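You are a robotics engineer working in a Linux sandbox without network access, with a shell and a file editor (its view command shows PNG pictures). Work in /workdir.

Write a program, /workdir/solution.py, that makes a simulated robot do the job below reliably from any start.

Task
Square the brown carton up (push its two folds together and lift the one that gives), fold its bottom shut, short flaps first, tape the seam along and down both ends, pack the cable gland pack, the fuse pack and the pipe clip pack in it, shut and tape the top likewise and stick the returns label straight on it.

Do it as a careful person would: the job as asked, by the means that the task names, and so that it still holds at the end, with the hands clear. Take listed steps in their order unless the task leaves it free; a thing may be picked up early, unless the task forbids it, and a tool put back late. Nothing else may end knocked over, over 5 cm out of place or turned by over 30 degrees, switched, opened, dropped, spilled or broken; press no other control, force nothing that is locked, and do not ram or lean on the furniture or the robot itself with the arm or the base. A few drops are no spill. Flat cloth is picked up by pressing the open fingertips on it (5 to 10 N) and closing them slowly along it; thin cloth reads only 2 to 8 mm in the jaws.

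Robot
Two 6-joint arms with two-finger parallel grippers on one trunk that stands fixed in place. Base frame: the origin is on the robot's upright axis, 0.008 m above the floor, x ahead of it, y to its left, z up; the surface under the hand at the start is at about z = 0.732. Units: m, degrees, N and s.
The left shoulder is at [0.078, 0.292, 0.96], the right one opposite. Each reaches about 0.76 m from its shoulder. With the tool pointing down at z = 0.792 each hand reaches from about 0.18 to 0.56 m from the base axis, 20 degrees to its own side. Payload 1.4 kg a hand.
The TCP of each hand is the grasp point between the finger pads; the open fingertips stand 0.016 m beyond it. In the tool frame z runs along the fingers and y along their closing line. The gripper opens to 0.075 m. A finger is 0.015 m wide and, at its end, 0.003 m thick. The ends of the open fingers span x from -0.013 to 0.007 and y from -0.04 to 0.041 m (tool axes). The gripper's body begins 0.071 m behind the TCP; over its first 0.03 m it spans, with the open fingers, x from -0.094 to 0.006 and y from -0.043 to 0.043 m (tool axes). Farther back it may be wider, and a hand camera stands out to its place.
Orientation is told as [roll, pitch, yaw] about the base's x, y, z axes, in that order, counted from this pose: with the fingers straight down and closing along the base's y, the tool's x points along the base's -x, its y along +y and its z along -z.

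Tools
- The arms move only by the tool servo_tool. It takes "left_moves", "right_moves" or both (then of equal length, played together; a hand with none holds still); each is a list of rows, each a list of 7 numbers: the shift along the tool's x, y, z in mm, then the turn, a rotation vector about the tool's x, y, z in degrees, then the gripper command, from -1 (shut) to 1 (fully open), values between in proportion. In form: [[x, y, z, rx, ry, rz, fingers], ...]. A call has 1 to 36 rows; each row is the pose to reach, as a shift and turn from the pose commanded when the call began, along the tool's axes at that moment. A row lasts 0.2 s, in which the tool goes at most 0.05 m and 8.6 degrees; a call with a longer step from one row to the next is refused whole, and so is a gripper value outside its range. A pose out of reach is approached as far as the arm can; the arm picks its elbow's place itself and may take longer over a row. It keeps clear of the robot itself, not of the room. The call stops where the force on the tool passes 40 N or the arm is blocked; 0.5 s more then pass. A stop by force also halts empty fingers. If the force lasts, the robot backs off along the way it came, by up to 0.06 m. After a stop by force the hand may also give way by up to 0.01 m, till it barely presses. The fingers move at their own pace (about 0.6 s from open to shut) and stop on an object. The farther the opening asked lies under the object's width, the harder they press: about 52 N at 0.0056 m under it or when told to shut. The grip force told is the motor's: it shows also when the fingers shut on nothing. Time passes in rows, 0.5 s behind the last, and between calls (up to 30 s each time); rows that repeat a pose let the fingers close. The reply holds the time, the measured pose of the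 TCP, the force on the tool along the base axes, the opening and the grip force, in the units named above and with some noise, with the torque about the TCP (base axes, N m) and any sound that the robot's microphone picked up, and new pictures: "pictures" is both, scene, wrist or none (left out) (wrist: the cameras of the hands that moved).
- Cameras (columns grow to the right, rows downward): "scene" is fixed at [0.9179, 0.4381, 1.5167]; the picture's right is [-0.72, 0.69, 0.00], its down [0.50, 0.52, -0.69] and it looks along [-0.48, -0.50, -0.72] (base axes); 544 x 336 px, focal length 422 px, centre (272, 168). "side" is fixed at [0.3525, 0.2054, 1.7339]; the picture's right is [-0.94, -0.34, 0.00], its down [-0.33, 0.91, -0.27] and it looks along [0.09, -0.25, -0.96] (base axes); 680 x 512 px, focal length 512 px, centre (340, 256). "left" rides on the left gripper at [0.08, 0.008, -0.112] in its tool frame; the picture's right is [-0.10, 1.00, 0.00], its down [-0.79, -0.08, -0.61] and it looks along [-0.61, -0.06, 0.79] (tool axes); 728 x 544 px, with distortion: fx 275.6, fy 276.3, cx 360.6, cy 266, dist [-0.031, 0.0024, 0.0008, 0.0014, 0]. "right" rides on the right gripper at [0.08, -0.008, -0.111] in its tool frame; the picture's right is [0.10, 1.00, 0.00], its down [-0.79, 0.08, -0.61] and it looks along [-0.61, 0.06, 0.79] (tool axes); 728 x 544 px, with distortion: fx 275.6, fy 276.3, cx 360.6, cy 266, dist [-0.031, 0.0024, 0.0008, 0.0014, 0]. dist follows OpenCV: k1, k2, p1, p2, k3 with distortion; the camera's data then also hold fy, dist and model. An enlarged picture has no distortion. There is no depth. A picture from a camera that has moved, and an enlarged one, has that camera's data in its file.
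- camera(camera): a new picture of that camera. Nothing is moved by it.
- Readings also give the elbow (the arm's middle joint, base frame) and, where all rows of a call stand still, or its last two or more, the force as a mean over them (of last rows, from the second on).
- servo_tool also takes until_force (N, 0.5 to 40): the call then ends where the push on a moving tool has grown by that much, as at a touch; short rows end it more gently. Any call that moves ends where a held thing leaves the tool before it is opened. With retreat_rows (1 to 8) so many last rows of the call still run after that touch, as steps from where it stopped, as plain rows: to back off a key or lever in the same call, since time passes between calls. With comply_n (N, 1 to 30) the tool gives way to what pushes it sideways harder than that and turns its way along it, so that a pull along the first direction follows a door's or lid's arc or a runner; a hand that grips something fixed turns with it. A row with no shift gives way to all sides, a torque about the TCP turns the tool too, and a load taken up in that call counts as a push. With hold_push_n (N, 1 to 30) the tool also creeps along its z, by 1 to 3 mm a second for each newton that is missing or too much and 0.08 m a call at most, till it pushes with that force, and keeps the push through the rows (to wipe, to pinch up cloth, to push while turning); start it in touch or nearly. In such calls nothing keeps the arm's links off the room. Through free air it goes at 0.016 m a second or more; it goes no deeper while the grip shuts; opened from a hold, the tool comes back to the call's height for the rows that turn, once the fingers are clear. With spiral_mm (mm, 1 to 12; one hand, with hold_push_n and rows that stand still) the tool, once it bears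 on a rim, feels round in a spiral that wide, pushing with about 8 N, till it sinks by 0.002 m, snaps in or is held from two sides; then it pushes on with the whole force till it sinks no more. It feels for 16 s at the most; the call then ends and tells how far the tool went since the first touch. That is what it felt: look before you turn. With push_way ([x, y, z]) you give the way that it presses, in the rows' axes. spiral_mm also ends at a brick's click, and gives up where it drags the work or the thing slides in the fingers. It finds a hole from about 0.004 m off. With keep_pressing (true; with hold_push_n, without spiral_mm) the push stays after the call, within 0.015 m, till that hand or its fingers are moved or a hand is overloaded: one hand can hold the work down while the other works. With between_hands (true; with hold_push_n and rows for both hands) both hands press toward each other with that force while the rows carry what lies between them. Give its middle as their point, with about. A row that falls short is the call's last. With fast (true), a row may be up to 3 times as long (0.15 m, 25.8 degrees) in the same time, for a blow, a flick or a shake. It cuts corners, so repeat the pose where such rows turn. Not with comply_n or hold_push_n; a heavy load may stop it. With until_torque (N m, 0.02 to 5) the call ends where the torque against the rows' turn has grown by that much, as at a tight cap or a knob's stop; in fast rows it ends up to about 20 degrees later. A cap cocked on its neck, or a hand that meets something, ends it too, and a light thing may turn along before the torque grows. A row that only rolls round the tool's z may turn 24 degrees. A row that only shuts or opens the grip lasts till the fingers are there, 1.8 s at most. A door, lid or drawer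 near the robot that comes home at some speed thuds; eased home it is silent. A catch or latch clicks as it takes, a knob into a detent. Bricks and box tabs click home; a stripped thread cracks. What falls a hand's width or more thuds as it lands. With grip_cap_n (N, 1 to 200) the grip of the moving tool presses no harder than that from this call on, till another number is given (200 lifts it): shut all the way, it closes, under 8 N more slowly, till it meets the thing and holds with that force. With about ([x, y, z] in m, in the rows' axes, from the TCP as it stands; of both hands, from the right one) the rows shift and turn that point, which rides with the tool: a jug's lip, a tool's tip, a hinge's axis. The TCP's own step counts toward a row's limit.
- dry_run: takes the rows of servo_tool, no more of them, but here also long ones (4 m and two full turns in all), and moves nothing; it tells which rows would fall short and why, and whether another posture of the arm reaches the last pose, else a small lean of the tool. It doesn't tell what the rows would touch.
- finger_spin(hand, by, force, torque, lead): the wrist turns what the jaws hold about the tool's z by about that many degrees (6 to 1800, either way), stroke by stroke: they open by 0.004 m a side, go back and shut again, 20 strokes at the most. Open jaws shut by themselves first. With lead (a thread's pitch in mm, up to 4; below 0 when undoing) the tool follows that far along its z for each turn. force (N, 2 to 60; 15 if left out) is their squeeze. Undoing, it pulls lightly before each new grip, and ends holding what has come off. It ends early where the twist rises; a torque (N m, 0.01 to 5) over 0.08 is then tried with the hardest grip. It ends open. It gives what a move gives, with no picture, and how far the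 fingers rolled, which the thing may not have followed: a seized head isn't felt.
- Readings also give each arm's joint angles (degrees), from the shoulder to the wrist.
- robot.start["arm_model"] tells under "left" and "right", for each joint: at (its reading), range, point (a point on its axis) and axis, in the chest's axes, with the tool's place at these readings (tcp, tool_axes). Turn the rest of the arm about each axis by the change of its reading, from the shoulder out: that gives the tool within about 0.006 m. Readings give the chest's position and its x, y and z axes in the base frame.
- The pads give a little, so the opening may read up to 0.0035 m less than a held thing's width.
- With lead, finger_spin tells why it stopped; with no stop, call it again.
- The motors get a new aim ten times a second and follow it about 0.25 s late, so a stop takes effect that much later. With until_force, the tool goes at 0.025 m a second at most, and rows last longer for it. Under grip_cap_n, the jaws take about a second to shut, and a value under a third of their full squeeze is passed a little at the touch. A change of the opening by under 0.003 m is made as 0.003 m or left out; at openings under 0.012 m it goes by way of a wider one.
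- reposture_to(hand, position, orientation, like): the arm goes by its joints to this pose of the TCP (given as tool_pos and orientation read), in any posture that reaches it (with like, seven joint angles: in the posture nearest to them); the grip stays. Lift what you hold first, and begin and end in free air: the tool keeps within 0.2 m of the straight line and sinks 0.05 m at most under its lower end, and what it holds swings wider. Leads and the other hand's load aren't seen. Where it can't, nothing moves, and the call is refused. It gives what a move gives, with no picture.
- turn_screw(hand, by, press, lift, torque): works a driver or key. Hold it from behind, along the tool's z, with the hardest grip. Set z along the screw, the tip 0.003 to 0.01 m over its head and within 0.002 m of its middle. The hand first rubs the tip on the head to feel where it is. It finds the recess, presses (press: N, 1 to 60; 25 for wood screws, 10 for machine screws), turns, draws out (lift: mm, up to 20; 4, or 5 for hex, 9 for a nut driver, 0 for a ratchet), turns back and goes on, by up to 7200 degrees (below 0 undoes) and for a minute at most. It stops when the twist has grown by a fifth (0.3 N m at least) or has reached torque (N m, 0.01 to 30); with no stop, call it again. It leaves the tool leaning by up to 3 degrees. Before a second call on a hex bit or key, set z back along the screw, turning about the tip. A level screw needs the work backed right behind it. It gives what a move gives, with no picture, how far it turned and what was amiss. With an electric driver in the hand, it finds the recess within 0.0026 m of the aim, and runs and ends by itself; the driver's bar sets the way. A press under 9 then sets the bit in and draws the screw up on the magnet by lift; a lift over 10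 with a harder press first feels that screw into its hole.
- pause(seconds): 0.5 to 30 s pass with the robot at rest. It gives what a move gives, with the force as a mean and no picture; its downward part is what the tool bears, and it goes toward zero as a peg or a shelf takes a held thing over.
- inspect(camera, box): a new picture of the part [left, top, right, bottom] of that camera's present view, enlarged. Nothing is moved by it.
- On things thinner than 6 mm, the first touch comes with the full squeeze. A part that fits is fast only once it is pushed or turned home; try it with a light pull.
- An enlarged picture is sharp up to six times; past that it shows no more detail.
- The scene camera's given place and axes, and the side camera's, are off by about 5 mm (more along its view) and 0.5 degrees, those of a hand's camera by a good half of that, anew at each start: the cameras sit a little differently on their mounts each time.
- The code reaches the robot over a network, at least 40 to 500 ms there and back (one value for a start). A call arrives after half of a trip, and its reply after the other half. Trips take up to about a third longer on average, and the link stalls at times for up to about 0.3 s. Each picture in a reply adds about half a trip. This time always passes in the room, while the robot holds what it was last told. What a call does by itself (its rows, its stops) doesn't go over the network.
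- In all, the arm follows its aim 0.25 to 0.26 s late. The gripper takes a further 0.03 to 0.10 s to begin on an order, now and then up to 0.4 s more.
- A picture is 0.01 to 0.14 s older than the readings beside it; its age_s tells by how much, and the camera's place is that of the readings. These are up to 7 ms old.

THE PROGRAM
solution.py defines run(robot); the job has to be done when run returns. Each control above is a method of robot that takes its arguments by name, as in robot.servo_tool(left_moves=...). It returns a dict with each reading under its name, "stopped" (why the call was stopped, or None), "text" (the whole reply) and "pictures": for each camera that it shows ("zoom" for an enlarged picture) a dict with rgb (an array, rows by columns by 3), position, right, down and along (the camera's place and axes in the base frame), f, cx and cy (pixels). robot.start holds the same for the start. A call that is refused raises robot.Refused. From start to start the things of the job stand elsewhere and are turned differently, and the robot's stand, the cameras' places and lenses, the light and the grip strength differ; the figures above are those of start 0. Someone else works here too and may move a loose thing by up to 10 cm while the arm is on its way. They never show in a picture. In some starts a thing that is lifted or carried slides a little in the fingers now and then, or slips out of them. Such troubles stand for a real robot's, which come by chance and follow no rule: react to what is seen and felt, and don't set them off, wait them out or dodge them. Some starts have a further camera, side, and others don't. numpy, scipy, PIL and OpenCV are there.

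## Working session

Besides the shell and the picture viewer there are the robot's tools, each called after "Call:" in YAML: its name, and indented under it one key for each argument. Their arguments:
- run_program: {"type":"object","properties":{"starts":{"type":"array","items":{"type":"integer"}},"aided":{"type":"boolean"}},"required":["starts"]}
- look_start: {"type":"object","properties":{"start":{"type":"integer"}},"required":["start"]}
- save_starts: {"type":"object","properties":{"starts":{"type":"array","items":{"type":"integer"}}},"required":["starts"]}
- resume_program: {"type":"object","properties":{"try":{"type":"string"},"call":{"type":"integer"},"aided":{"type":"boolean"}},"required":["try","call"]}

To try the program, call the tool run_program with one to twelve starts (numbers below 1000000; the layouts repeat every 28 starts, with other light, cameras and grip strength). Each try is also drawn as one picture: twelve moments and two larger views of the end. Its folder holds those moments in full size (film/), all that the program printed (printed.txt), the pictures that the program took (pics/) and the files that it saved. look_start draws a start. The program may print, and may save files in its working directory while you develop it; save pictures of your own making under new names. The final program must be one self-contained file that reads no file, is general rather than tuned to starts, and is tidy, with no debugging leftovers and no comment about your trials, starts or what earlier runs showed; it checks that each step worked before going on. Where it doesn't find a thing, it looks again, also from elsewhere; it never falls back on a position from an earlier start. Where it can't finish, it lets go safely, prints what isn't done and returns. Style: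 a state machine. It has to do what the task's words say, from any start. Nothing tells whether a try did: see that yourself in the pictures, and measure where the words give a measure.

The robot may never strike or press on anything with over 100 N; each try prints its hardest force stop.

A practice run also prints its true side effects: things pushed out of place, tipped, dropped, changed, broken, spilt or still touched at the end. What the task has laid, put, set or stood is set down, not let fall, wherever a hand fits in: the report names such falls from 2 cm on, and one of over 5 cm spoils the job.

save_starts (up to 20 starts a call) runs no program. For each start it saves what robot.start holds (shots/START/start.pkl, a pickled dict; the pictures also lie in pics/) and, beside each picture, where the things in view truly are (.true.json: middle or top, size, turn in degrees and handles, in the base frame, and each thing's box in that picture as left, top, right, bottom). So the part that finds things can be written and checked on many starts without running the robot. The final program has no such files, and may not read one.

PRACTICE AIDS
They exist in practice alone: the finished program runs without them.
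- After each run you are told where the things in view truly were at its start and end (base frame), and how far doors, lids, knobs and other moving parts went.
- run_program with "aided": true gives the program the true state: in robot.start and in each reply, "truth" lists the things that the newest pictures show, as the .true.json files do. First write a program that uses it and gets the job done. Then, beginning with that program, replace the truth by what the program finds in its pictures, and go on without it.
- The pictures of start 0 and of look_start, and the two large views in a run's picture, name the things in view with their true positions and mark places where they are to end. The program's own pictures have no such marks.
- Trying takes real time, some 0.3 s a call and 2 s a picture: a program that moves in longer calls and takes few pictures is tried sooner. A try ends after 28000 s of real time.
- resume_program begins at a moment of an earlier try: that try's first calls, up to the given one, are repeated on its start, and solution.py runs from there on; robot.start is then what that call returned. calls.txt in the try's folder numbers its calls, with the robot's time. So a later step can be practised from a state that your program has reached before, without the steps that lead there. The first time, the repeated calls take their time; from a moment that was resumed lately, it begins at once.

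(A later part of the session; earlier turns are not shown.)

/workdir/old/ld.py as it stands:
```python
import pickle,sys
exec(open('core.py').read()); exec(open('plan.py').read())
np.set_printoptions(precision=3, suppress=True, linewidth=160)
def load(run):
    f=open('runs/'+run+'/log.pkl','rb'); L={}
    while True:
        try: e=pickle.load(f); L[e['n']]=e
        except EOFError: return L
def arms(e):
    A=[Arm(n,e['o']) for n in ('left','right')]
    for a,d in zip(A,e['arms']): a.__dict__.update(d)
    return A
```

Call:
run_program:
  starts: [473,474,476,477,478,479,480,481]

```text
start 473: the program ran to its end; ended at 1082 s after 731 calls; force stops 0; side effects: none; picture: runs/180_start473/film.png
truly, at the start (base frame, m): brown carton middle [0.392, -0.165, 0.734], turned -102.0 degrees; cable gland pack middle [0.598, 0.221, 0.752], turned 178.0 degrees; brown carton inside top [0.348, -0.155, 0.811], turned -102.0 degrees; fuse pack middle [0.456, -0.01, 0.742], turned -13.0 degrees; pipe clip pack middle [0.581, 0.022, 0.751], turned 168.0 degrees; returns label middle [0.698, -0.005, 0.808], turned -101.0 degrees; brown carton back wall middle [0.36, -0.311, 0.743], turned to 178.0 degrees (shut 90.0, open 0.0); brown carton back top flap middle [0.447, -0.33, 0.743], turned to 0.0 degrees (shut 90.0, open 0.0); brown carton back bottom flap middle [0.273, -0.293, 0.743], turned to 0.0 degrees (shut 90.0, open 0.0); brown carton left wall middle [0.399, -0.13, 0.741], turned to 2.0 degrees (shut 90.0, open 0.0); brown carton front top flap middle [0.479, -0.183, 0.734], turned to 0.0 degrees (shut 90.0, open 0.0); brown carton front bottom flap middle [0.305, -0.146, 0.734], turned to 0.0 degrees (shut 90.0, open 0.0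); brown carton left top flap middle [0.482, -0.148, 0.741], turned to 0.0 degrees (shut 90.0, open 0.0); brown carton left bottom flap middle [0.316, -0.112, 0.741], turned to 0.0 degrees (shut 90.0, open 0.0); leaflet middle [0.775, -0.331, 0.865], turned -100.0 degrees; blue tape gun middle [0.435, -0.659, 0.761], turned 22.0 degrees
truly, at the end (base frame, m): brown carton middle [0.499, -0.041, 0.785], turned -43.0 degrees; cable gland pack middle [0.507, -0.101, 0.76], turned 134.0 degrees; brown carton inside top [0.447, -0.097, 0.74], turned -43.0 degrees; fuse pack middle [0.488, -0.134, 0.789], turned -44.0 degrees; pipe clip pack middle [0.46, -0.153, 0.759], turned 137.0 degrees; returns label middle [0.475, -0.072, 0.838], turned -133.0 degrees; brown carton back top flap middle [0.424, -0.128, 0.835], turned to 90.2 degrees (shut 90.0, open 0.0); brown carton back wall middle [0.398, -0.156, 0.785], turned to 92.1 degrees (shut 90.0, open 0.0); brown carton right top flap middle [0.501, -0.15, 0.832], turned to 90.0 degrees (shut 90.0, open 0.0); brown carton left top flap middle [0.396, -0.047, 0.832], turned to 90.0 degrees (shut 90.0, open 0.0); brown carton front top flap middle [0.473, -0.069, 0.835], turned to 90.3 degrees (shut 90.0, open 0.0); brown carton right wall middle [0.53, -0.175, 0.785], turned to 87.9 degrees (shut 90.0, open 0.0); brown carton back bottom flap middle [0.424, -0.128, 0.734], turned to 90.0 degrees (shut 90.0, open 0.0); brown carton left wall middle [0.367, -0.022, 0.785], turned to 87.9 degrees (shut 90.0, open 0.0); brown carton left bottom flap middle [0.396, -0.047, 0.738], turned to 89.7 degrees (shut 90.0, open 0.0); brown carton front bottom flap middle [0.473, -0.069, 0.734], turned to 90.0 degrees (shut 90.0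, open 0.0)
truly, parts that move: brown carton back wall turns from 90 (shut) to 0 (open) degrees: 178 at the start, 45 to 178 on the way, 92.1 at the end; brown carton back top flap turns from 90 (shut) to 0 (open) degrees: 0 at the start, 0 to 90.3 on the way, 90.2 at the end; brown carton back bottom flap turns from 90 (shut) to 0 (open) degrees: 0 at the start, -8 to 90.3 on the way, 90 at the end; brown carton left wall turns from 90 (shut) to 0 (open) degrees: 2 at the start, 2 to 135 on the way, 87.9 at the end; brown carton front top flap turns from 90 (shut) to 0 (open) degrees: 0 at the start, -7.2 to 90.3 on the way, 90.3 at the end; brown carton front bottom flap turns from 90 (shut) to 0 (open) degrees: 0 at the start, 0 to 90.3 on the way, 90 at the end; brown carton left top flap turns from 90 (shut) to 0 (open) degrees: 0 at the start, 0 to 110.9 on the way, 90 at the end; brown carton left bottom flap turns from 90 (shut) to 0 (open) degrees: 0 at the start, 0 to 110.5 on the way, 89.7 at the end
The job is done.

start 474: the program ran to its end; ended at 1158 s after 733 calls; force stops 0; side effects: none; picture: runs/180_start474/film.png
truly, at the start (base frame, m): brown carton middle [0.381, -0.164, 0.738], turned -8.0 degrees; cable gland pack middle [0.314, 0.105, 0.756], turned -75.0 degrees; brown carton inside top [0.374, -0.208, 0.815], turned -8.0 degrees; fuse pack middle [0.479, 0.254, 0.746], turned 36.0 degrees; pipe clip pack middle [0.45, 0.106, 0.755], turned 132.0 degrees; returns label middle [0.563, 0.1, 0.812], turned -89.0 degrees; brown carton left bottom flap middle [0.334, -0.243, 0.745], turned to 0.0 degrees (shut 90.0, open 0.0); brown carton left wall middle [0.346, -0.159, 0.745], turned to 2.0 degrees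 (shut 90.0, open 0.0); brown carton front bottom flap middle [0.368, -0.252, 0.738], turned to 0.0 degrees (shut 90.0, open 0.0); brown carton left top flap middle [0.358, -0.075, 0.745], turned to 0.0 degrees (shut 90.0, open 0.0); brown carton front top flap middle [0.393, -0.076, 0.738], turned to 0.0 degrees (shut 90.0, open 0.0); brown carton back bottom flap middle [0.516, -0.274, 0.747], turned to 0.0 degrees (shut 90.0, open 0.0); brown carton back wall middle [0.529, -0.186, 0.747], turned to 178.0 degrees (shut 90.0, open 0.0); brown carton back top flap middle [0.542, -0.098, 0.747], turned to 0.0 degrees (shut 90.0, open 0.0); brown carton right top flap middle [0.576, -0.107, 0.741], turned to -0.0 degrees (shut 90.0, open 0.0)
truly, at the end (base frame, m): brown carton middle [0.483, -0.058, 0.789], turned -40.0 degrees; cable gland pack middle [0.499, -0.115, 0.763], turned -45.0 degrees; brown carton inside top [0.433, -0.116, 0.744], turned -40.0 degrees; fuse pack middle [0.475, -0.152, 0.793], turned -39.0 degrees; pipe clip pack middle [0.448, -0.168, 0.762], turned 138.0 degrees; returns label middle [0.462, -0.092, 0.841], turned -128.0 degrees; brown carton back top flap middle [0.411, -0.149, 0.839], turned to 90.2 degrees (shut 90.0, open 0.0); brown carton back wall middle [0.387, -0.178, 0.789], turned to 91.7 degrees (shut 90.0, open 0.0); brown carton right top flap middle [0.49, -0.166, 0.836], turned to 90.0 degrees (shut 90.0, open 0.0); brown carton left top flap middle [0.379, -0.07, 0.836], turned to 90.0 degrees (shut 90.0, open 0.0); brown carton front top flap middle [0.458, -0.087, 0.839], turned to 90.3 degrees (shut 90.0, open 0.0); brown carton right wall middle [0.52, -0.19, 0.789], turned to 88.3 degrees (shut 90.0, open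 0.0); brown carton back bottom flap middle [0.411, -0.149, 0.738], turned to 90.0 degrees (shut 90.0, open 0.0); brown carton left wall middle [0.349, -0.046, 0.789], turned to 88.3 degrees (shut 90.0, open 0.0); brown carton left bottom flap middle [0.379, -0.07, 0.742], turned to 89.7 degrees (shut 90.0, open 0.0); brown carton front bottom flap middle [0.458, -0.087, 0.738], turned to 90.0 degrees (shut 90.0, open 0.0)
truly, parts that move: brown carton left bottom flap turns from 90 (shut) to 0 (open) degrees: 0 at the start, 0 to 111.4 on the way, 89.7 at the end; brown carton left wall turns from 90 (shut) to 0 (open) degrees: 2 at the start, 2 to 135 on the way, 88.3 at the end; brown carton front bottom flap turns from 90 (shut) to 0 (open) degrees: 0 at the start, 0 to 90.3 on the way, 90 at the end; brown carton left top flap turns from 90 (shut) to 0 (open) degrees: 0 at the start, 0 to 115 on the way, 90 at the end; brown carton front top flap turns from 90 (shut) to 0 (open) degrees: 0 at the start, -8.4 to 90.3 on the way, 90.3 at the end; brown carton back bottom flap turns from 90 (shut) to 0 (open) degrees: 0 at the start, -12.3 to 90.3 on the way, 90 at the end; brown carton back wall turns from 90 (shut) to 0 (open) degrees: 178 at the start, 45 to 178 on the way, 91.7 at the end; brown carton back top flap turns from 90 (shut) to 0 (open) degrees: 0 at the start, -0.2 to 90.3 on the way, 90.2 at the end
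The job is done.

start 476: the program ran to its end; ended at 1014 s after 719 calls; force stops 0; side effects: none; picture: runs/180_start476/film.png
truly, at the start (base frame, m): brown carton middle [0.435, -0.124, 0.75], turned -12.0 degrees; cable gland pack middle [0.339, 0.168, 0.769], turned -89.0 degrees; brown carton inside top [0.426, -0.168, 0.827], turned -12.0 degrees; fuse pack middle [0.453, 0.214, 0.759], turned -22.0 degrees; pipe clip pack middle [0.441, 0.32, 0.768], turned 171.0 degrees; returns label middle [0.566, 0.17, 0.824], turned -117.0 degrees; brown carton left wall middle [0.401, -0.117, 0.757], turned to 2.0 degrees (shut 90.0, open 0.0); brown carton left bottom flap middle [0.383, -0.2, 0.757], turned to 0.0 degrees (shut 90.0, open 0.0); brown carton left top flap middle [0.418, -0.034, 0.757], turned to 0.0 degrees (shut 90.0, open 0.0); brown carton front bottom flap middle [0.417, -0.211, 0.75], turned to 0.0 degrees (shut 90.0, open 0.0); brown carton front top flap middle [0.453, -0.037, 0.75], turned to 0.0 degrees (shut 90.0, open 0.0); brown carton back wall middle [0.582, -0.154, 0.76], turned to 178.0 degrees (shut 90.0, open 0.0); brown carton back bottom flap middle [0.564, -0.241, 0.76], turned to 0.0 degrees (shut 90.0, open 0.0); brown carton back top flap middle [0.6, -0.067, 0.76], turned to 0.0 degrees (shut 90.0, open 0.0); brown carton right top flap middle [0.633, -0.078, 0.753], turned to -0.0 degrees (shut 90.0, open 0.0); label feeder middle [0.589, 0.158, 0.786], turned -117.0 degrees
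truly, at the end (base frame, m): brown carton middle [0.49, -0.039, 0.801], turned -44.0 degrees; cable gland pack middle [0.499, -0.098, 0.776], turned -49.0 degrees; brown carton inside top [0.437, -0.095, 0.756], turned -44.0 degrees; pipe clip pack middle [0.448, -0.15, 0.775], turned 138.0 degrees; returns label middle [0.463, -0.074, 0.854], turned -134.0 degrees; brown carton back top flap middle [0.413, -0.126, 0.852], turned to 90.2 degrees (shut 90.0, open 0.0); brown carton back wall middle [0.387, -0.153, 0.801], turned to 91.8 degrees (shut 90.0, open 0.0); brown carton right top flap middle [0.491, -0.148, 0.848], turned to 90.0 degrees (shut 90.0, open 0.0); brown carton left top flap middle [0.386, -0.044, 0.848], turned to 90.0 degrees (shut 90.0, open 0.0); brown carton front top flap middle [0.463, -0.067, 0.852], turned to 90.3 degrees (shut 90.0, open 0.0); brown carton right wall middle [0.519, -0.174, 0.801], turned to 88.2 degrees (shut 90.0, open 0.0); brown carton back bottom flap middle [0.413, -0.126, 0.75], turned to 90.0 degrees (shut 90.0, open 0.0); brown carton left wall middle [0.357, -0.019, 0.801], turned to 88.2 degrees (shut 90.0, open 0.0); brown carton left bottom flap middle [0.386, -0.044, 0.754], turned to 89.7 degrees (shut 90.0, open 0.0); blue tape gun middle [0.508, -0.488, 0.778], turned 8.0 degrees; brown carton front bottom flap middle [0.463, -0.067, 0.75], turned to 90.0 degrees (shut 90.0, open 0.0)
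truly, parts that move: brown carton left wall turns from 90 (shut) to 0 (open) degrees: 2 at the start, 2 to 135 on the way, 88.2 at the end; brown carton left bottom flap turns from 90 (shut) to 0 (open) degrees: 0 at the start, 0 to 112.7 on the way, 89.7 at the end; brown carton left top flap turns from 90 (shut) to 0 (open) degrees: 0 at the start, 0 to 112.7 on the way, 90 at the end; brown carton front bottom flap turns from 90 (shut) to 0 (open) degrees: 0 at the start, 0 to 90.3 on the way, 90 at the end; brown carton front top flap turns from 90 (shut) to 0 (open) degrees: 0 at the start, -8.9 to 90.3 on the way, 90.3 at the end; brown carton back wall turns from 90 (shut) to 0 (open) degrees: 178 at the start, 45 to 178 on the way, 91.8 at the end; brown carton back bottom flap turns from 90 (shut) to 0 (open) degrees: 0 at the start, -12 to 90.3 on the way, 90 at the end; brown carton back top flap turns from 90 (shut) to 0 (open) degrees: 0 at the start, -0.2 to 90.3 on the way, 90.2 at the end
The job is done.

start 477: the program ran to its end; ended at 989 s after 777 calls; force stops 0; side effects: none; picture: runs/180_start477/film.png
truly, at the start (base frame, m): brown carton middle [0.519, -0.1, 0.732], turned -66.0 degrees; cable gland pack middle [0.437, 0.109, 0.75], turned -149.0 degrees; brown carton inside top [0.478, -0.118, 0.809], turned -66.0 degrees; fuse pack middle [0.676, 0.097, 0.74], turned 1.0 degrees; pipe clip pack middle [0.403, 0.278, 0.749], turned -82.0 degrees; returns label middle [0.557, 0.235, 0.806], turned -76.0 degrees; brown carton left bottom flap middle [0.427, -0.102, 0.739], turned to 0.0 degrees (shut 90.0, open 0.0); brown carton front bottom flap middle [0.437, -0.135, 0.732], turned to 0.0 degrees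 (shut 90.0, open 0.0); brown carton left wall middle [0.505, -0.068, 0.739], turned to 2.0 degrees (shut 90.0, open 0.0); brown carton back bottom flap middle [0.498, -0.273, 0.741], turned to 0.0 degrees (shut 90.0, open 0.0); brown carton back wall middle [0.579, -0.237, 0.741], turned to 178.0 degrees (shut 90.0, open 0.0); brown carton left top flap middle [0.583, -0.034, 0.739], turned to 0.0 degrees (shut 90.0, open 0.0); brown carton front top flap middle [0.6, -0.064, 0.732], turned to 0.0 degrees (shut 90.0, open 0.0); label feeder middle [0.583, 0.241, 0.768], turned -76.0 degrees; brown carton back top flap middle [0.66, -0.201, 0.741], turned to 0.0 degrees (shut 90.0, open 0.0)
truly, at the end (base frame, m): brown carton middle [0.544, -0.021, 0.783], turned -41.0 degrees; cable gland pack middle [0.556, -0.077, 0.758], turned 135.0 degrees; brown carton inside top [0.494, -0.08, 0.738], turned -41.0 degrees; fuse pack middle [0.542, -0.12, 0.787], turned -42.0 degrees; pipe clip pack middle [0.512, -0.137, 0.757], turned -38.0 degrees; returns label middle [0.517, -0.058, 0.836], turned -131.0 degrees; brown carton back top flap middle [0.472, -0.112, 0.833], turned to 90.2 degrees (shut 90.0, open 0.0); brown carton back wall middle [0.448, -0.141, 0.783], turned to 92.0 degrees (shut 90.0, open 0.0); brown carton left top flap middle [0.44, -0.033, 0.83], turned to 89.9 degrees (shut 90.0, open 0.0); brown carton right top flap middle [0.551, -0.13, 0.83], turned to 89.9 degrees (shut 90.0, open 0.0); brown carton front top flap middle [0.519, -0.05, 0.833], turned to 90.2 degrees (shut 90.0, open 0.0); brown carton back bottom flap middle [0.472, -0.112, 0.732], turned to 90.0 degrees (shut 90.0, open 0.0); brown carton left wall middle [0.41, -0.009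, 0.783], turned to 88.0 degrees (shut 90.0, open 0.0); brown carton right wall middle [0.581, -0.154, 0.783], turned to 88.0 degrees (shut 90.0, open 0.0); label feeder middle [0.583, 0.241, 0.768], turned -76.0 degrees; brown carton left bottom flap middle [0.44, -0.033, 0.736], turned to 89.7 degrees (shut 90.0, open 0.0)
truly, parts that move: brown carton left bottom flap turns from 90 (shut) to 0 (open) degrees: 0 at the start, 0 to 113.5 on the way, 89.7 at the end; brown carton front bottom flap turns from 90 (shut) to 0 (open) degrees: 0 at the start, 0 to 90.3 on the way, 90 at the end; brown carton left wall turns from 90 (shut) to 0 (open) degrees: 2 at the start, 2 to 135 on the way, 88 at the end; brown carton back bottom flap turns from 90 (shut) to 0 (open) degrees: 0 at the start, -6 to 90.3 on the way, 90 at the end; brown carton back wall turns from 90 (shut) to 0 (open) degrees: 178 at the start, 45 to 178 on the way, 92 at the end; brown carton left top flap turns from 90 (shut) to 0 (open) degrees: 0 at the start, 0 to 117.8 on the way, 89.9 at the end; brown carton front top flap turns from 90 (shut) to 0 (open) degrees: 0 at the start, -9.4 to 90.3 on the way, 90.2 at the end; brown carton back top flap turns from 90 (shut) to 0 (open) degrees: 0 at the start, -1.1 to 90.3 on the way, 90.2 at the end
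The job is done.

start 478: the program ran to its end; ended at 1017 s after 731 calls; force stops 0; side effects: none; picture: runs/180_start478/film.png
truly, at the start (base frame, m): brown carton middle [0.43, -0.155, 0.732], turned -107.0 degrees; cable gland pack middle [0.368, 0.135, 0.75], turned -97.0 degrees; brown carton inside top [0.387, -0.142, 0.809], turned -107.0 degrees; fuse pack middle [0.414, 0.031, 0.74], turned 171.0 degrees; pipe clip pack middle [0.374, 0.286, 0.749], turned -104.0 degrees; returns label middle [0.582, 0.178, 0.805], turned -85.0 degrees; brown carton left bottom flap middle [0.359, -0.096, 0.738], turned to 0.0 degrees (shut 90.0, open 0.0); brown carton front bottom flap middle [0.345, -0.129, 0.732], turned to 0.0 degrees (shut 90.0, open 0.0); brown carton left wall middle [0.44, -0.122, 0.738], turned to 2.0 degrees (shut 90.0, open 0.0); brown carton back bottom flap middle [0.3, -0.272, 0.741], turned to 0.0 degrees (shut 90.0, open 0.0); brown carton back wall middle [0.385, -0.298, 0.741], turned to 178.0 degrees (shut 90.0, open 0.0); brown carton left top flap middle [0.521, -0.147, 0.738], turned to 0.0 degrees (shut 90.0, open 0.0); brown carton front top flap middle [0.514, -0.182, 0.732], turned to 0.0 degrees (shut 90.0, open 0.0); brown carton right bottom flap middle [0.293, -0.306, 0.734], turned to -0.0 degrees (shut 90.0, open 0.0); brown carton right wall middle [0.374, -0.332, 0.734], turned to 2.0 degrees (shut 90.0, open 0.0); brown carton back top flap middle [0.469, -0.325, 0.741], turned to 0.0 degrees (shut 90.0, open 0.0)
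truly, at the end (base frame, m): brown carton middle [0.487, -0.029, 0.782], turned -41.0 degrees; cable gland pack middle [0.493, -0.086, 0.757], turned -43.0 degrees; brown carton inside top [0.436, -0.086, 0.738], turned -41.0 degrees; fuse pack middle [0.475, -0.122, 0.787], turned 138.0 degrees; pipe clip pack middle [0.457, -0.148, 0.756], turned 144.0 degrees; returns label middle [0.459, -0.059, 0.835], turned -131.0 degrees; brown carton back top flap middle [0.414, -0.119, 0.833], turned to 90.2 degrees (shut 90.0, open 0.0); brown carton back wall middle [0.389, -0.148, 0.782], turned to 92.1 degrees (shut 90.0, open 0.0); brown carton right top flap middle [0.493, -0.138, 0.829], turned to 90.0 degrees (shut 90.0, open 0.0); brown carton left top flap middle [0.383, -0.039, 0.829], turned to 90.0 degrees (shut 90.0, open 0.0); brown carton front top flap middle [0.461, -0.057, 0.833], turned to 90.3 degrees (shut 90.0, open 0.0); brown carton right wall middle [0.522, -0.162, 0.782], turned to 87.9 degrees (shut 90.0, open 0.0); brown carton back bottom flap middle [0.414, -0.119, 0.732], turned to 90.0 degrees (shut 90.0, open 0.0); brown carton left wall middle [0.354, -0.015, 0.782], turned to 87.9 degrees (shut 90.0, open 0.0); blue tape gun middle [0.424, -0.549, 0.759], turned -12.0 degrees; brown carton left bottom flap middle [0.383, -0.039, 0.736], turned to 89.7 degrees (shut 90.0, open 0.0)
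truly, parts that move: brown carton left bottom flap turns from 90 (shut) to 0 (open) degrees: 0 at the start, 0 to 114.8 on the way, 89.7 at the end; brown carton front bottom flap turns from 90 (shut) to 0 (open) degrees: 0 at the start, 0 to 90.3 on the way, 90 at the end; brown carton left wall turns from 90 (shut) to 0 (open) degrees: 2 at the start, 2 to 135 on the way, 87.9 at the end; brown carton back bottom flap turns from 90 (shut) to 0 (open) degrees: 0 at the start, -7.3 to 90.3 on the way, 90 at the end; brown carton back wall turns from 90 (shut) to 0 (open) degrees: 178 at the start, 45 to 178 on the way, 92.1 at the end; brown carton left top flap turns from 90 (shut) to 0 (open) degrees: 0 at the start, 0 to 115.5 on the way, 90 at the end; brown carton front top flap turns from 90 (shut) to 0 (open) degrees: 0 at the start, -8.6 to 90.3 on the way, 90.3 at the end; brown carton right bottom flap turns from 90 (shut) to 0 (open) degrees: -0 at the start, -0 to 114.7 on the way, 89.7 at the end
The job is done.

start 479: the program ran to its end; ended at 1077 s after 778 calls; force stops 1, the hardest at 40 N; side effects: none; picture: runs/180_start479/film.png
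truly, at the start (base frame, m): brown carton middle [0.524, -0.245, 0.743], turned -118.0 degrees; cable gland pack middle [0.476, 0.131, 0.762], turned 18.0 degrees; brown carton inside top [0.484, -0.224, 0.82], turned -118.0 degrees; fuse pack middle [0.309, -0.086, 0.752], turned -89.0 degrees; pipe clip pack middle [0.457, 0.026, 0.761], turned -88.0 degrees; returns label middle [0.585, 0.075, 0.817], turned -93.0 degrees; brown carton back bottom flap middle [0.376, -0.337, 0.752], turned to 0.0 degrees (shut 90.0, open 0.0); brown carton front bottom flap middle [0.445, -0.204, 0.743], turned to 0.0 degrees (shut 90.0, open 0.0); brown carton left bottom flap middle [0.465, -0.174, 0.75], turned to 0.0 degrees (shut 90.0, open 0.0); brown carton back wall middle [0.454, -0.378, 0.752], turned to 178.0 degrees (shut 90.0, open 0.0); brown carton left wall middle [0.54, -0.214, 0.75], turned to 2.0 degrees (shut 90.0, open 0.0); brown carton back top flap middle [0.533, -0.419, 0.752], turned to 0.0 degrees (shut 90.0, open 0.0); brown carton front top flap middle [0.603, -0.286, 0.743], turned to 0.0 degrees (shut 90.0, open 0.0); brown carton left top flap middle [0.615, -0.253, 0.75], turned to 0.0 degrees (shut 90.0, open 0.0); blue tape gun middle [0.452, -0.626, 0.771], turned 7.0 degrees
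truly, at the end (base frame, m): brown carton middle [0.485, -0.043, 0.794], turned -43.0 degrees; cable gland pack middle [0.493, -0.103, 0.769], turned -49.0 degrees; brown carton inside top [0.433, -0.099, 0.749], turned -43.0 degrees; fuse pack middle [0.475, -0.135, 0.798], turned -44.0 degrees; pipe clip pack middle [0.449, -0.157, 0.768], turned -41.0 degrees; returns label middle [0.461, -0.078, 0.846], turned -131.0 degrees; brown carton back top flap middle [0.411, -0.131, 0.845], turned to 90.2 degrees (shut 90.0, open 0.0); brown carton back wall middle [0.385, -0.159, 0.794], turned to 92.0 degrees (shut 90.0, open 0.0); brown carton right top flap middle [0.488, -0.152, 0.841], turned to 90.0 degrees (shut 90.0, open 0.0); brown carton left top flap middle [0.381, -0.05, 0.841], turned to 90.0 degrees (shut 90.0, open 0.0); brown carton front top flap middle [0.459, -0.071, 0.844], turned to 90.3 degrees (shut 90.0, open 0.0); brown carton right wall middle [0.517, -0.177, 0.794], turned to 88.0 degrees (shut 90.0, open 0.0); brown carton back bottom flap middle [0.411, -0.131, 0.743], turned to 90.0 degrees (shut 90.0, open 0.0); brown carton left wall middle [0.352, -0.025, 0.794], turned to 88.0 degrees (shut 90.0, open 0.0); brown carton left bottom flap middle [0.381, -0.05, 0.747], turned to 89.7 degrees (shut 90.0, open 0.0); brown carton front bottom flap middle [0.459, -0.071, 0.743], turned to 90.0 degrees (shut 90.0, open 0.0)
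truly, parts that move: brown carton back bottom flap turns from 90 (shut) to 0 (open) degrees: 0 at the start, -13.2 to 90.3 on the way, 90 at the end; brown carton front bottom flap turns from 90 (shut) to 0 (open) degrees: 0 at the start, 0 to 90.3 on the way, 90 at the end; brown carton left bottom flap turns from 90 (shut) to 0 (open) degrees: 0 at the start, 0 to 113.9 on the way, 89.7 at the end; brown carton back wall turns from 90 (shut) to 0 (open) degrees: 178 at the start, 45 to 178 on the way, 92 at the end; brown carton left wall turns from 90 (shut) to 0 (open) degrees: 2 at the start, 2 to 135 on the way, 88 at the end; brown carton back top flap turns from 90 (shut) to 0 (open) degrees: 0 at the start, -0.1 to 90.3 on the way, 90.2 at the end; brown carton front top flap turns from 90 (shut) to 0 (open) degrees: 0 at the start, -9.6 to 90.3 on the way, 90.3 at the end; brown carton left top flap turns from 90 (shut) to 0 (open) degrees: 0 at the start, 0 to 114.8 on the way, 90 at the end
square: an arm has been stopped
The job is done.

start 480: the program ran to its end; ended at 999 s after 737 calls; force stops 0; side effects: none; picture: runs/180_start480/film.png
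truly, at the start (base frame, m): brown carton middle [0.506, -0.135, 0.743], turned -99.0 degrees; cable gland pack middle [0.426, 0.119, 0.761], turned -104.0 degrees; brown carton inside top [0.462, -0.129, 0.819], turned -99.0 degrees; fuse pack middle [0.558, 0.279, 0.751], turned 93.0 degrees; pipe clip pack middle [0.435, 0.22, 0.76], turned 162.0 degrees; returns label middle [0.623, 0.134, 0.816], turned -97.0 degrees; brown carton front bottom flap middle [0.418, -0.122, 0.743], turned to 0.0 degrees (shut 90.0, open 0.0); brown carton left bottom flap middle [0.427, -0.088, 0.749], turned to 0.0 degrees (shut 90.0, open 0.0); brown carton back bottom flap middle [0.395, -0.27, 0.752], turned to 0.0 degrees (shut 90.0, open 0.0); brown carton left wall middle [0.511, -0.101, 0.749], turned to 2.0 degrees (shut 90.0, open 0.0); brown carton back wall middle [0.483, -0.283, 0.752], turned to 178.0 degrees (shut 90.0, open 0.0); brown carton right wall middle [0.478, -0.318, 0.745], turned to 2.0 degrees (shut 90.0, open 0.0); brown carton left top flap middle [0.595, -0.113, 0.749], turned to 0.0 degrees (shut 90.0, open 0.0); brown carton front top flap middle [0.594, -0.149, 0.743], turned to 0.0 degrees (shut 90.0, open 0.0); brown carton back top flap middle [0.571, -0.297, 0.752], turned to 0.0 degrees (shut 90.0, open 0.0)
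truly, at the end (base frame, m): brown carton middle [0.489, -0.035, 0.793], turned -42.0 degrees; cable gland pack middle [0.497, -0.094, 0.768], turned -43.0 degrees; brown carton inside top [0.438, -0.092, 0.749], turned -42.0 degrees; fuse pack middle [0.48, -0.128, 0.798], turned 137.0 degrees; pipe clip pack middle [0.45, -0.148, 0.767], turned 143.0 degrees; returns label middle [0.459, -0.064, 0.846], turned -132.0 degrees; brown carton back top flap middle [0.416, -0.124, 0.844], turned to 90.2 degrees (shut 90.0, open 0.0); brown carton back wall middle [0.391, -0.153, 0.793], turned to 92.1 degrees (shut 90.0, open 0.0); brown carton right top flap middle [0.494, -0.144, 0.84], turned to 90.0 degrees (shut 90.0, open 0.0); brown carton left top flap middle [0.386, -0.044, 0.84], turned to 90.0 degrees (shut 90.0, open 0.0); brown carton front top flap middle [0.463, -0.063, 0.844], turned to 90.3 degrees (shut 90.0, open 0.0); brown carton right wall middle [0.523, -0.168, 0.793], turned to 87.9 degrees (shut 90.0, open 0.0); brown carton back bottom flap middle [0.416, -0.124, 0.743], turned to 90.0 degrees (shut 90.0, open 0.0); brown carton left wall middle [0.356, -0.019, 0.793], turned to 87.9 degrees (shut 90.0, open 0.0); brown carton left bottom flap middle [0.386, -0.044, 0.746], turned to 89.7 degrees (shut 90.0, open 0.0); blue tape gun middle [0.494, -0.522, 0.77], turned 0.0 degrees
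truly, parts that move: brown carton front bottom flap turns from 90 (shut) to 0 (open) degrees: 0 at the start, 0 to 90.3 on the way, 90 at the end; brown carton left bottom flap turns from 90 (shut) to 0 (open) degrees: 0 at the start, 0 to 115.3 on the way, 89.7 at the end; brown carton back bottom flap turns from 90 (shut) to 0 (open) degrees: 0 at the start, -7.5 to 90.3 on the way, 90 at the end; brown carton left wall turns from 90 (shut) to 0 (open) degrees: 2 at the start, 2 to 135 on the way, 87.9 at the end; brown carton back wall turns from 90 (shut) to 0 (open) degrees: 178 at the start, 45 to 178 on the way, 92.1 at the end; brown carton right wall turns from 90 (shut) to 0 (open) degrees: 2 at the start, 2 to 135 on the way, 87.9 at the end; brown carton left top flap turns from 90 (shut) to 0 (open) degrees: 0 at the start, 0 to 116.1 on the way, 90 at the end; brown carton front top flap turns from 90 (shut) to 0 (open) degrees: 0 at the start, -8.5 to 90.3 on the way, 90.3 at the end
The job is done.

start 481: the program ran to its end; ended at 924 s after 713 calls; force stops 0; side effects: none; picture: runs/180_start481/film.png
truly, at the start (base frame, m): brown carton middle [0.491, -0.109, 0.749], turned -91.0 degrees; cable gland pack middle [0.472, 0.134, 0.767], turned -115.0 degrees; brown carton inside top [0.446, -0.108, 0.826], turned -91.0 degrees; fuse pack middle [0.538, 0.29, 0.757], turned -139.0 degrees; pipe clip pack middle [0.41, 0.298, 0.766], turned 146.0 degrees; returns label middle [0.645, 0.103, 0.822], turned -100.0 degrees; brown carton left bottom flap middle [0.406, -0.072, 0.756], turned to 0.0 degrees (shut 90.0, open 0.0); brown carton front bottom flap middle [0.402, -0.107, 0.749], turned to 0.0 degrees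 (shut 90.0, open 0.0); brown carton back bottom flap middle [0.399, -0.257, 0.758], turned to 0.0 degrees (shut 90.0, open 0.0); brown carton left wall middle [0.491, -0.074, 0.756], turned to 2.0 degrees (shut 90.0, open 0.0); brown carton back wall middle [0.488, -0.259, 0.758], turned to 178.0 degrees (shut 90.0, open 0.0); brown carton left top flap middle [0.576, -0.075, 0.756], turned to 0.0 degrees (shut 90.0, open 0.0); brown carton front top flap middle [0.579, -0.11, 0.749], turned to 0.0 degrees (shut 90.0, open 0.0); brown carton back top flap middle [0.577, -0.26, 0.758], turned to 0.0 degrees (shut 90.0, open 0.0)
truly, at the end (base frame, m): brown carton middle [0.498, -0.033, 0.8], turned -43.0 degrees; cable gland pack middle [0.505, -0.092, 0.774], turned -45.0 degrees; brown carton inside top [0.445, -0.089, 0.755], turned -43.0 degrees; fuse pack middle [0.485, -0.125, 0.804], turned 135.0 degrees; pipe clip pack middle [0.459, -0.145, 0.773], turned 137.0 degrees; returns label middle [0.473, -0.067, 0.852], turned -132.0 degrees; brown carton back top flap middle [0.423, -0.121, 0.85], turned to 90.2 degrees (shut 90.0, open 0.0); brown carton back wall middle [0.397, -0.148, 0.8], turned to 92.1 degrees (shut 90.0, open 0.0); brown carton right top flap middle [0.5, -0.142, 0.846], turned to 90.0 degrees (shut 90.0, open 0.0); brown carton left top flap middle [0.394, -0.039, 0.846], turned to 90.0 degrees (shut 90.0, open 0.0); brown carton front top flap middle [0.472, -0.061, 0.85], turned to 90.3 degrees (shut 90.0, open 0.0); brown carton right wall middle [0.529, -0.167, 0.8], turned to 87.9 degrees (shut 90.0, open 0.0); brown carton back bottom flap middle [0.423, -0.121, 0.749], turned to 90.0 degrees (shut 90.0, open 0.0); brown carton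 left wall middle [0.365, -0.014, 0.8], turned to 87.9 degrees (shut 90.0, open 0.0); brown carton left bottom flap middle [0.394, -0.039, 0.753], turned to 89.7 degrees (shut 90.0, open 0.0); brown carton front bottom flap middle [0.472, -0.061, 0.749], turned to 90.0 degrees (shut 90.0, open 0.0)
truly, parts that move: brown carton left bottom flap turns from 90 (shut) to 0 (open) degrees: 0 at the start, 0 to 113 on the way, 89.7 at the end; brown carton front bottom flap turns from 90 (shut) to 0 (open) degrees: 0 at the start, -2.1 to 90.3 on the way, 90 at the end; brown carton back bottom flap turns from 90 (shut) to 0 (open) degrees: 0 at the start, -9 to 90.3 on the way, 90 at the end; brown carton left wall turns from 90 (shut) to 0 (open) degrees: 2 at the start, 2 to 135 on the way, 87.9 at the end; brown carton back wall turns from 90 (shut) to 0 (open) degrees: 178 at the start, 45 to 178 on the way, 92.1 at the end; brown carton left top flap turns from 90 (shut) to 0 (open) degrees: 0 at the start, 0 to 115.1 on the way, 90 at the end; brown carton front top flap turns from 90 (shut) to 0 (open) degrees: 0 at the start, -9.3 to 90.3 on the way, 90.3 at the end; brown carton back top flap turns from 90 (shut) to 0 (open) degrees: 0 at the start, -0.4 to 90.3 on the way, 90.2 at the end
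The job is done.
```

```bash
cd /workdir && ls runs/180_start473 runs/180_start473/film; ls runs/180_start473/pics | tail -14; cat ends.py | head -40; tail -5 runs/180_start473/calls.txt | cut -c1-200
```

```text
runs/180_start473:
calls.txt
film
film.png
pics
printed.txt
solution.py

runs/180_start473/film:
00_0s.png
01_33s.png
02_79s.png
03_138s.png
04_193s.png
05_271s.png
06_377s.png
07_518s.png
08_713s.png
09_832s.png
10_974s.png
11_1082s.png
776_zoom.json
776_zoom.png
777_left.json
777_left.png
778_right.json
778_right.png
780_zoom.json
780_zoom.png
781_zoom.json
781_zoom.png
782_left.json
782_left.png
783_right.json
783_right.png
"""ends.py RUN_start from to ...: best rectified views of left end, top, right end"""
import sys; A=sys.argv[1:]; sys.argv=sys.argv[:1]
exec(open('ld.py').read())
def ends(run,a,b):
    run=run.replace('_','_start'); L=open('runs/%s/log.txt'%run).read()
    c=[m for m in re.finditer(r'~ (\d+) carton (0\.\d+|1\.0) \d+ share \S+ (\S+) y(\S+)',L) if int(m[1])<=b][-1]
    B=pose(np.array(eval(c[3]))/1000,rot(Z,float(c[4]))); V=[loads(bb)['view'] for k,n,bb in mk.records(run) if k=='view' and a<=n<=b]; ims=[]
    for F,w in ((pose((-.114,0,0),rot(Y,-90)),.06),(pose((0,0,.0545)),.12),(pose((.114,0,0),rot(Y,90)),.06)):
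        F=B@F; P=app(F,grid((-w,-.06),(w,.06),.001,0))
        def q(v): d=v.T[:3,3]-F[:3,3]; return (unit(d)@F[:3,2])*v.read('light',P)[1].mean()**3*min(v.f[0],900)/np.linalg.norm(d)
        v=max(V,key=q); ims.append(sample(v.rgb,v.project(P)).clip(0,255).astype('u1')[...,::-1]*(q(v)>0))
    return np.hstack(ims)
R=[ends(A[i],int(A[i+1]),int(A[i+2])) for i in range(0,len(A),3)]; R+=[R[0]*0]*(len(R)%2)
cv2.imwrite('v/m.png',np.vstack([np.hstack(R[i:i+2]) for i in range(0,len(R),2)]))
727 1078.8 s inspect
728 1079.2 s inspect
729 1079.5 s camera
730 1079.8 s camera
731 1082.4 s servo_tool
```

View /workdir/runs/180_start473/film.png

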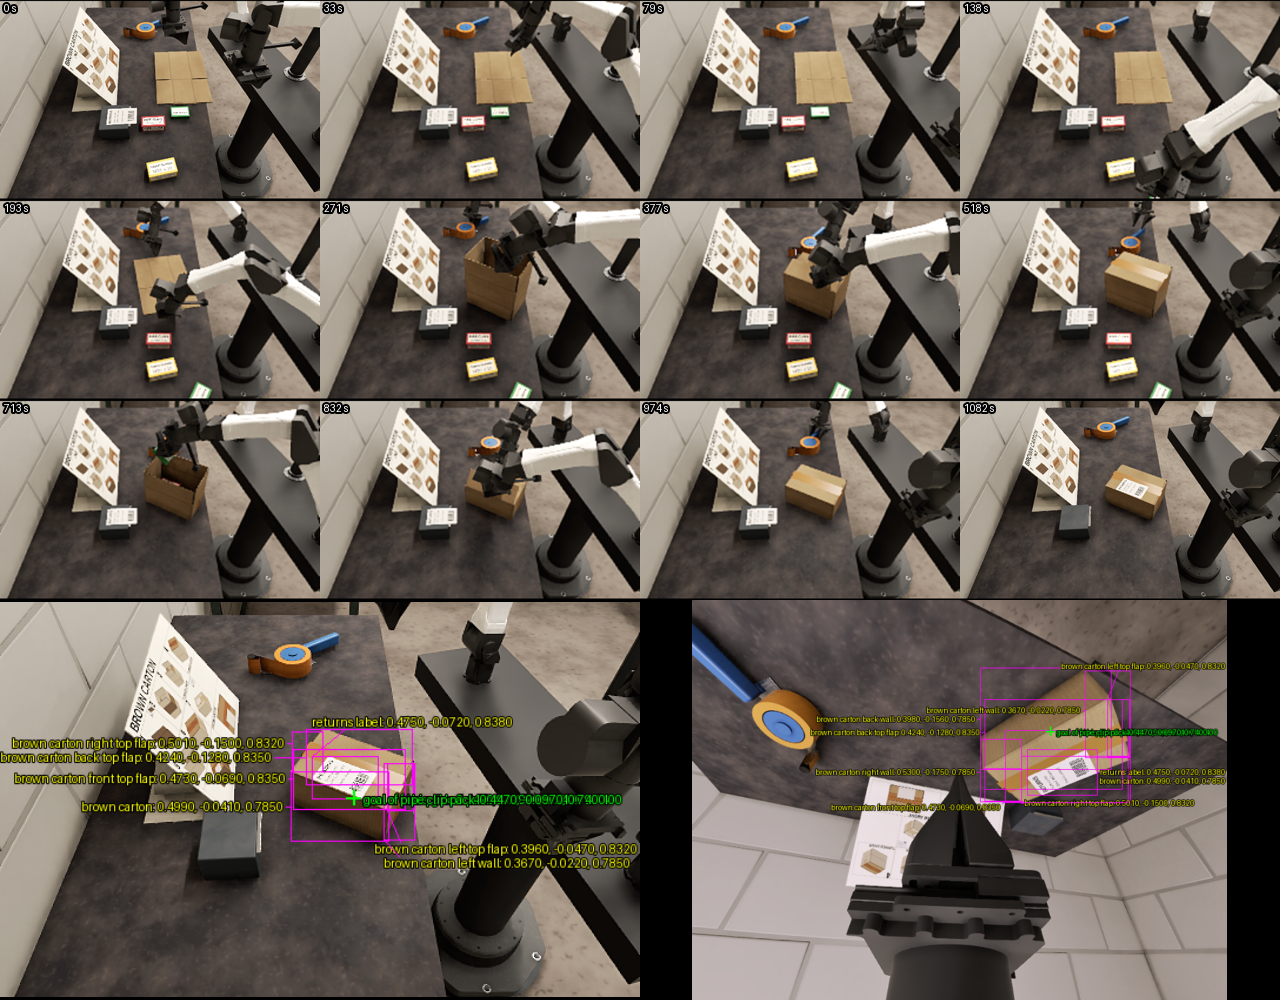

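```bash
cd /workdir && sed -n 1,135p see.py; cat runs/180_start473/pics/783_right.json | head -c 700
```

```text
# ---------------------------------------------------------------- pictures

SHELF = np.array([(x, y, 0.835, 0.035) for x in np.linspace(-0.05, 0.12, 5) for y in np.linspace(-0.4, 0.4, 21)])
TABLE_COLOUR, CARD_COLOUR = np.array([63.0, 60, 55]), np.array([185.0, 150, 108])


def grid(low, high, step, z):
    x, y = np.meshgrid(*(np.arange(a, b + step / 2, step) for a, b in zip(low[:2], high[:2])))
    return np.stack([x, y, np.full(x.shape, z)], -1)


def ramp(value, low, high):
    return np.clip((value - low) / (high - low), 0, 1)


def sample(image, px, outside=0):
    px = np.asarray(px, np.float32)
    return cv2.remap(image, px[..., 0], px[..., 1], cv2.INTER_LINEAR, borderValue=outside)


class View:
    """A picture without distortion and colour cast, the pose of its camera, and which parts are hidden."""

    def __init__(self, picture, gains=(1, 1, 1), tint=0):
        self.f = np.array([picture['f'], picture.get('fy', picture['f'])])
        self.centre = np.array([picture['cx'], picture['cy']]) - 0.5
        self.T = pose(picture['position'], aim(picture['along'], x=picture['right']))
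        rgb = np.asarray(picture['rgb'], np.float32)
        if picture.get('dist') is not None:
            K = np.eye(3)
            K[:2] = np.column_stack([np.diag(self.f), self.centre])
            rgb = cv2.undistort(rgb + 1, K, np.array(picture['dist'], float)) - 1
        self.hidden = cv2.dilate(np.uint8(rgb.max(-1) < 0), np.ones((5, 5)))
        self.gains, self.tint = np.float32(gains), tint
        self.rgb = cv2.GaussianBlur(rgb.clip(0), (0, 0), 0.7) * self.gains
        self.colours = {}

    def balance(self, card=None):
        """Evens out brightness and colour cast, by the table or better by a patch of the carton. Returns
        the gains that do it and how brown the table looks then."""
        table = self.rgb[self.mask([cuboid((0.5, 1.0, 0), (0.55, 0, 0.74))]) > self.hidden]
        patch = self.rgb[self.mask([] if card is None else [card]) > self.hidden]
        if len(table) > 500:
            table = table[table.sum(1).argsort()[len(table) // 6:len(table) // 2]].mean(0)
            gains = CARD_COLOUR / np.median(patch, 0) if len(patch) > 100 else np.sqrt(TABLE_COLOUR / table)
            gains = np.float32(gains * TABLE_COLOUR.sum() / (gains @ table))
            self.gains, self.tint = self.gains * gains, max(0, (gains * table) @ [1, 0, -1])
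            self.rgb, self.colours = self.rgb * gains, {}
        return self.gains, self.tint

    def hide(self, balls):
        p = app(inv(self.T), balls[:, :3])
        sizes = self.f[0] * balls[:, 3] * np.linalg.norm(p, axis=1) ** 0.5 / p[:, 2].clip(0.01) ** 1.5
        for px, size, depth, radius in zip(self.project(balls[:, :3]), sizes, p[:, 2], balls[:, 3]):
            if depth > 1.5 * radius:
                cv2.circle(self.hidden, (int(px[0]), int(px[1])), int(size) + 1, 1, -1)

    def colour(self, name):
        """How much each pixel is of a colour, from 0 to 1. The white label of a pack counts with its colour."""
        if name not in self.colours:
            r, g, b = np.moveaxis(np.log(self.rgb + 6), -1, 0)
            warm, dull = r - g, g - b
            strong = ramp(np.ptp(self.rgb, axis=-1), 12, 24)
            red = ramp(warm, 0.35, 0.6) * ramp(warm - dull, 0.1, 0.3)
            yellow = ramp(dull - 2 * warm.clip(0), 0.12, 0.3) * ramp(dull, 0.25, 0.4) * ramp(warm, -0.2, -0.1)
            like = {'red': lambda: strong * red,
                    'yellow': lambda: strong * yellow,
                    'green': lambda: strong * ramp(-warm, 0.15, 0.35) * ramp(dull, 0, 0.12),
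                    'blue': lambda: strong * ramp(b - r, 0.3, 0.55) * ramp(-dull, 0.05, 0.15),
                    'brown': lambda: (ramp(self.rgb[..., 0] - self.rgb[..., 2] - self.tint, 6, 20) * (1 - red) * (1 - yellow)
                                      * ramp(r - b, 0.26, 0.4) * ramp(warm, 0.02, 0.1)),
                    'orange': lambda: strong * ramp(r - b, 0.2, 1.4),
                    'white': lambda: ramp(self.rgb.min(-1), 120, 180) * (1 - ramp(np.abs(r - b), 0.15, 0.3)),
                    'light': lambda: g / 6}[name]().astype(np.float32)
            if name in ('red', 'yellow', 'green'):
                patches = cv2.morphologyEx(np.uint8(like > 0.5), cv2.MORPH_CLOSE, np.ones((5, 5)))
                filled = np.zeros_like(like)
                for patch in cv2.findContours(patches, cv2.RETR_EXTERNAL, cv2.CHAIN_APPROX_SIMPLE)[0]:
                    cv2.fillConvexPoly(filled, cv2.convexHull(patch), 1)
                like = np.maximum(like, filled * ramp(self.rgb.min(-1), 70, 100))
            self.colours = dict([*self.colours.items(), (name, like)][-2:])
        return self.colours[name]

    def read(self, colour, points):
        """How much of a colour shows at rows of points, and which of them are in sight."""
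        px = self.project(points)
        seen = sample(self.hidden, px, 1) == 0
        return sample(self.colour(colour), px) * seen, seen

    def project(self, points):
        p = app(inv(self.T), points)
        return (p[..., :2] / np.maximum(p[..., 2:], 0.002) * self.f + self.centre).clip(-20000, 20000)

    def rays(self, px):
        """The directions, in the camera's axes, in which it sees pixels."""
        xy = (px - self.centre) / self.f
        return np.concatenate([xy, np.ones_like(xy[..., :1])], -1)

    def mask(self, pieces):
        """Where convex pieces lie in the picture."""
        mask = np.zeros(self.hidden.shape, np.uint8)
        for piece in pieces:
            cv2.fillConvexPoly(mask, cv2.convexHull(self.project(piece).round().astype(np.int32)), 1)
        return mask

    def outline(self, pieces, step):
        """Points on the outline of convex pieces, their outward normals in the picture, and the corners
        they lie between."""
        corners = np.concatenate(pieces)
        px = self.project(corners)
        ahead = app(inv(self.T), corners)[:, 2] > 0.02
        first, found, hulls = 0, [], []
        for piece in pieces:
            hull = first + cv2.convexHull(px[first:first + len(piece)].astype(np.float32), returnPoints=False)[:, 0]
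            first += len(piece)
            hulls.append(px[hull])
            for i, j in zip(hull, np.roll(hull, -1)):
                count = round(np.linalg.norm(corners[i] - corners[j]) / step - 0.2) * int(ahead[i] and ahead[j])
                found += [(i, j, (k + 0.5) / count) for k in range(count)]
        i, j, t = np.reshape(found, (-1, 3)).T
        i, j, t = i.astype(int), j.astype(int), t[:, None]

        def outward(a, b):
            return (b - a)[:, ::-1] * [1, -1] / (np.linalg.norm(b - a, axis=1, keepdims=True) + 1e-9)

        points, normals = corners[i] * (1 - t) + corners[j] * t, outward(px[i], px[j])
        beside = self.project(points) + np.multiply.outer([0.4, 3], normals)
        free = np.ones(len(points), bool)
        for hull in hulls:
            sides = outward(hull, np.roll(hull, -1, 0))
            free &= ((beside @ sides.T - dot(hull, sides)).max(-1) > 0).all(0)
        return points[free], normals[free], np.column_stack([i, j])[free]

{"position": [0.3155, -0.178, 1.0748], "right": [0.5361, 0.7097, 0.457], "down": [0.5697, -0.7038, 0.4245], "along": [0.6229, 0.0328, -0.7816], "f": 275.6, "cx": 360.6, "cy": 266.0, "fy": 276.3, "dist": [-0.031, 0.0024, 0.0008, 0.0014, 0], "model": "radial", "age_s": 0.108}
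```

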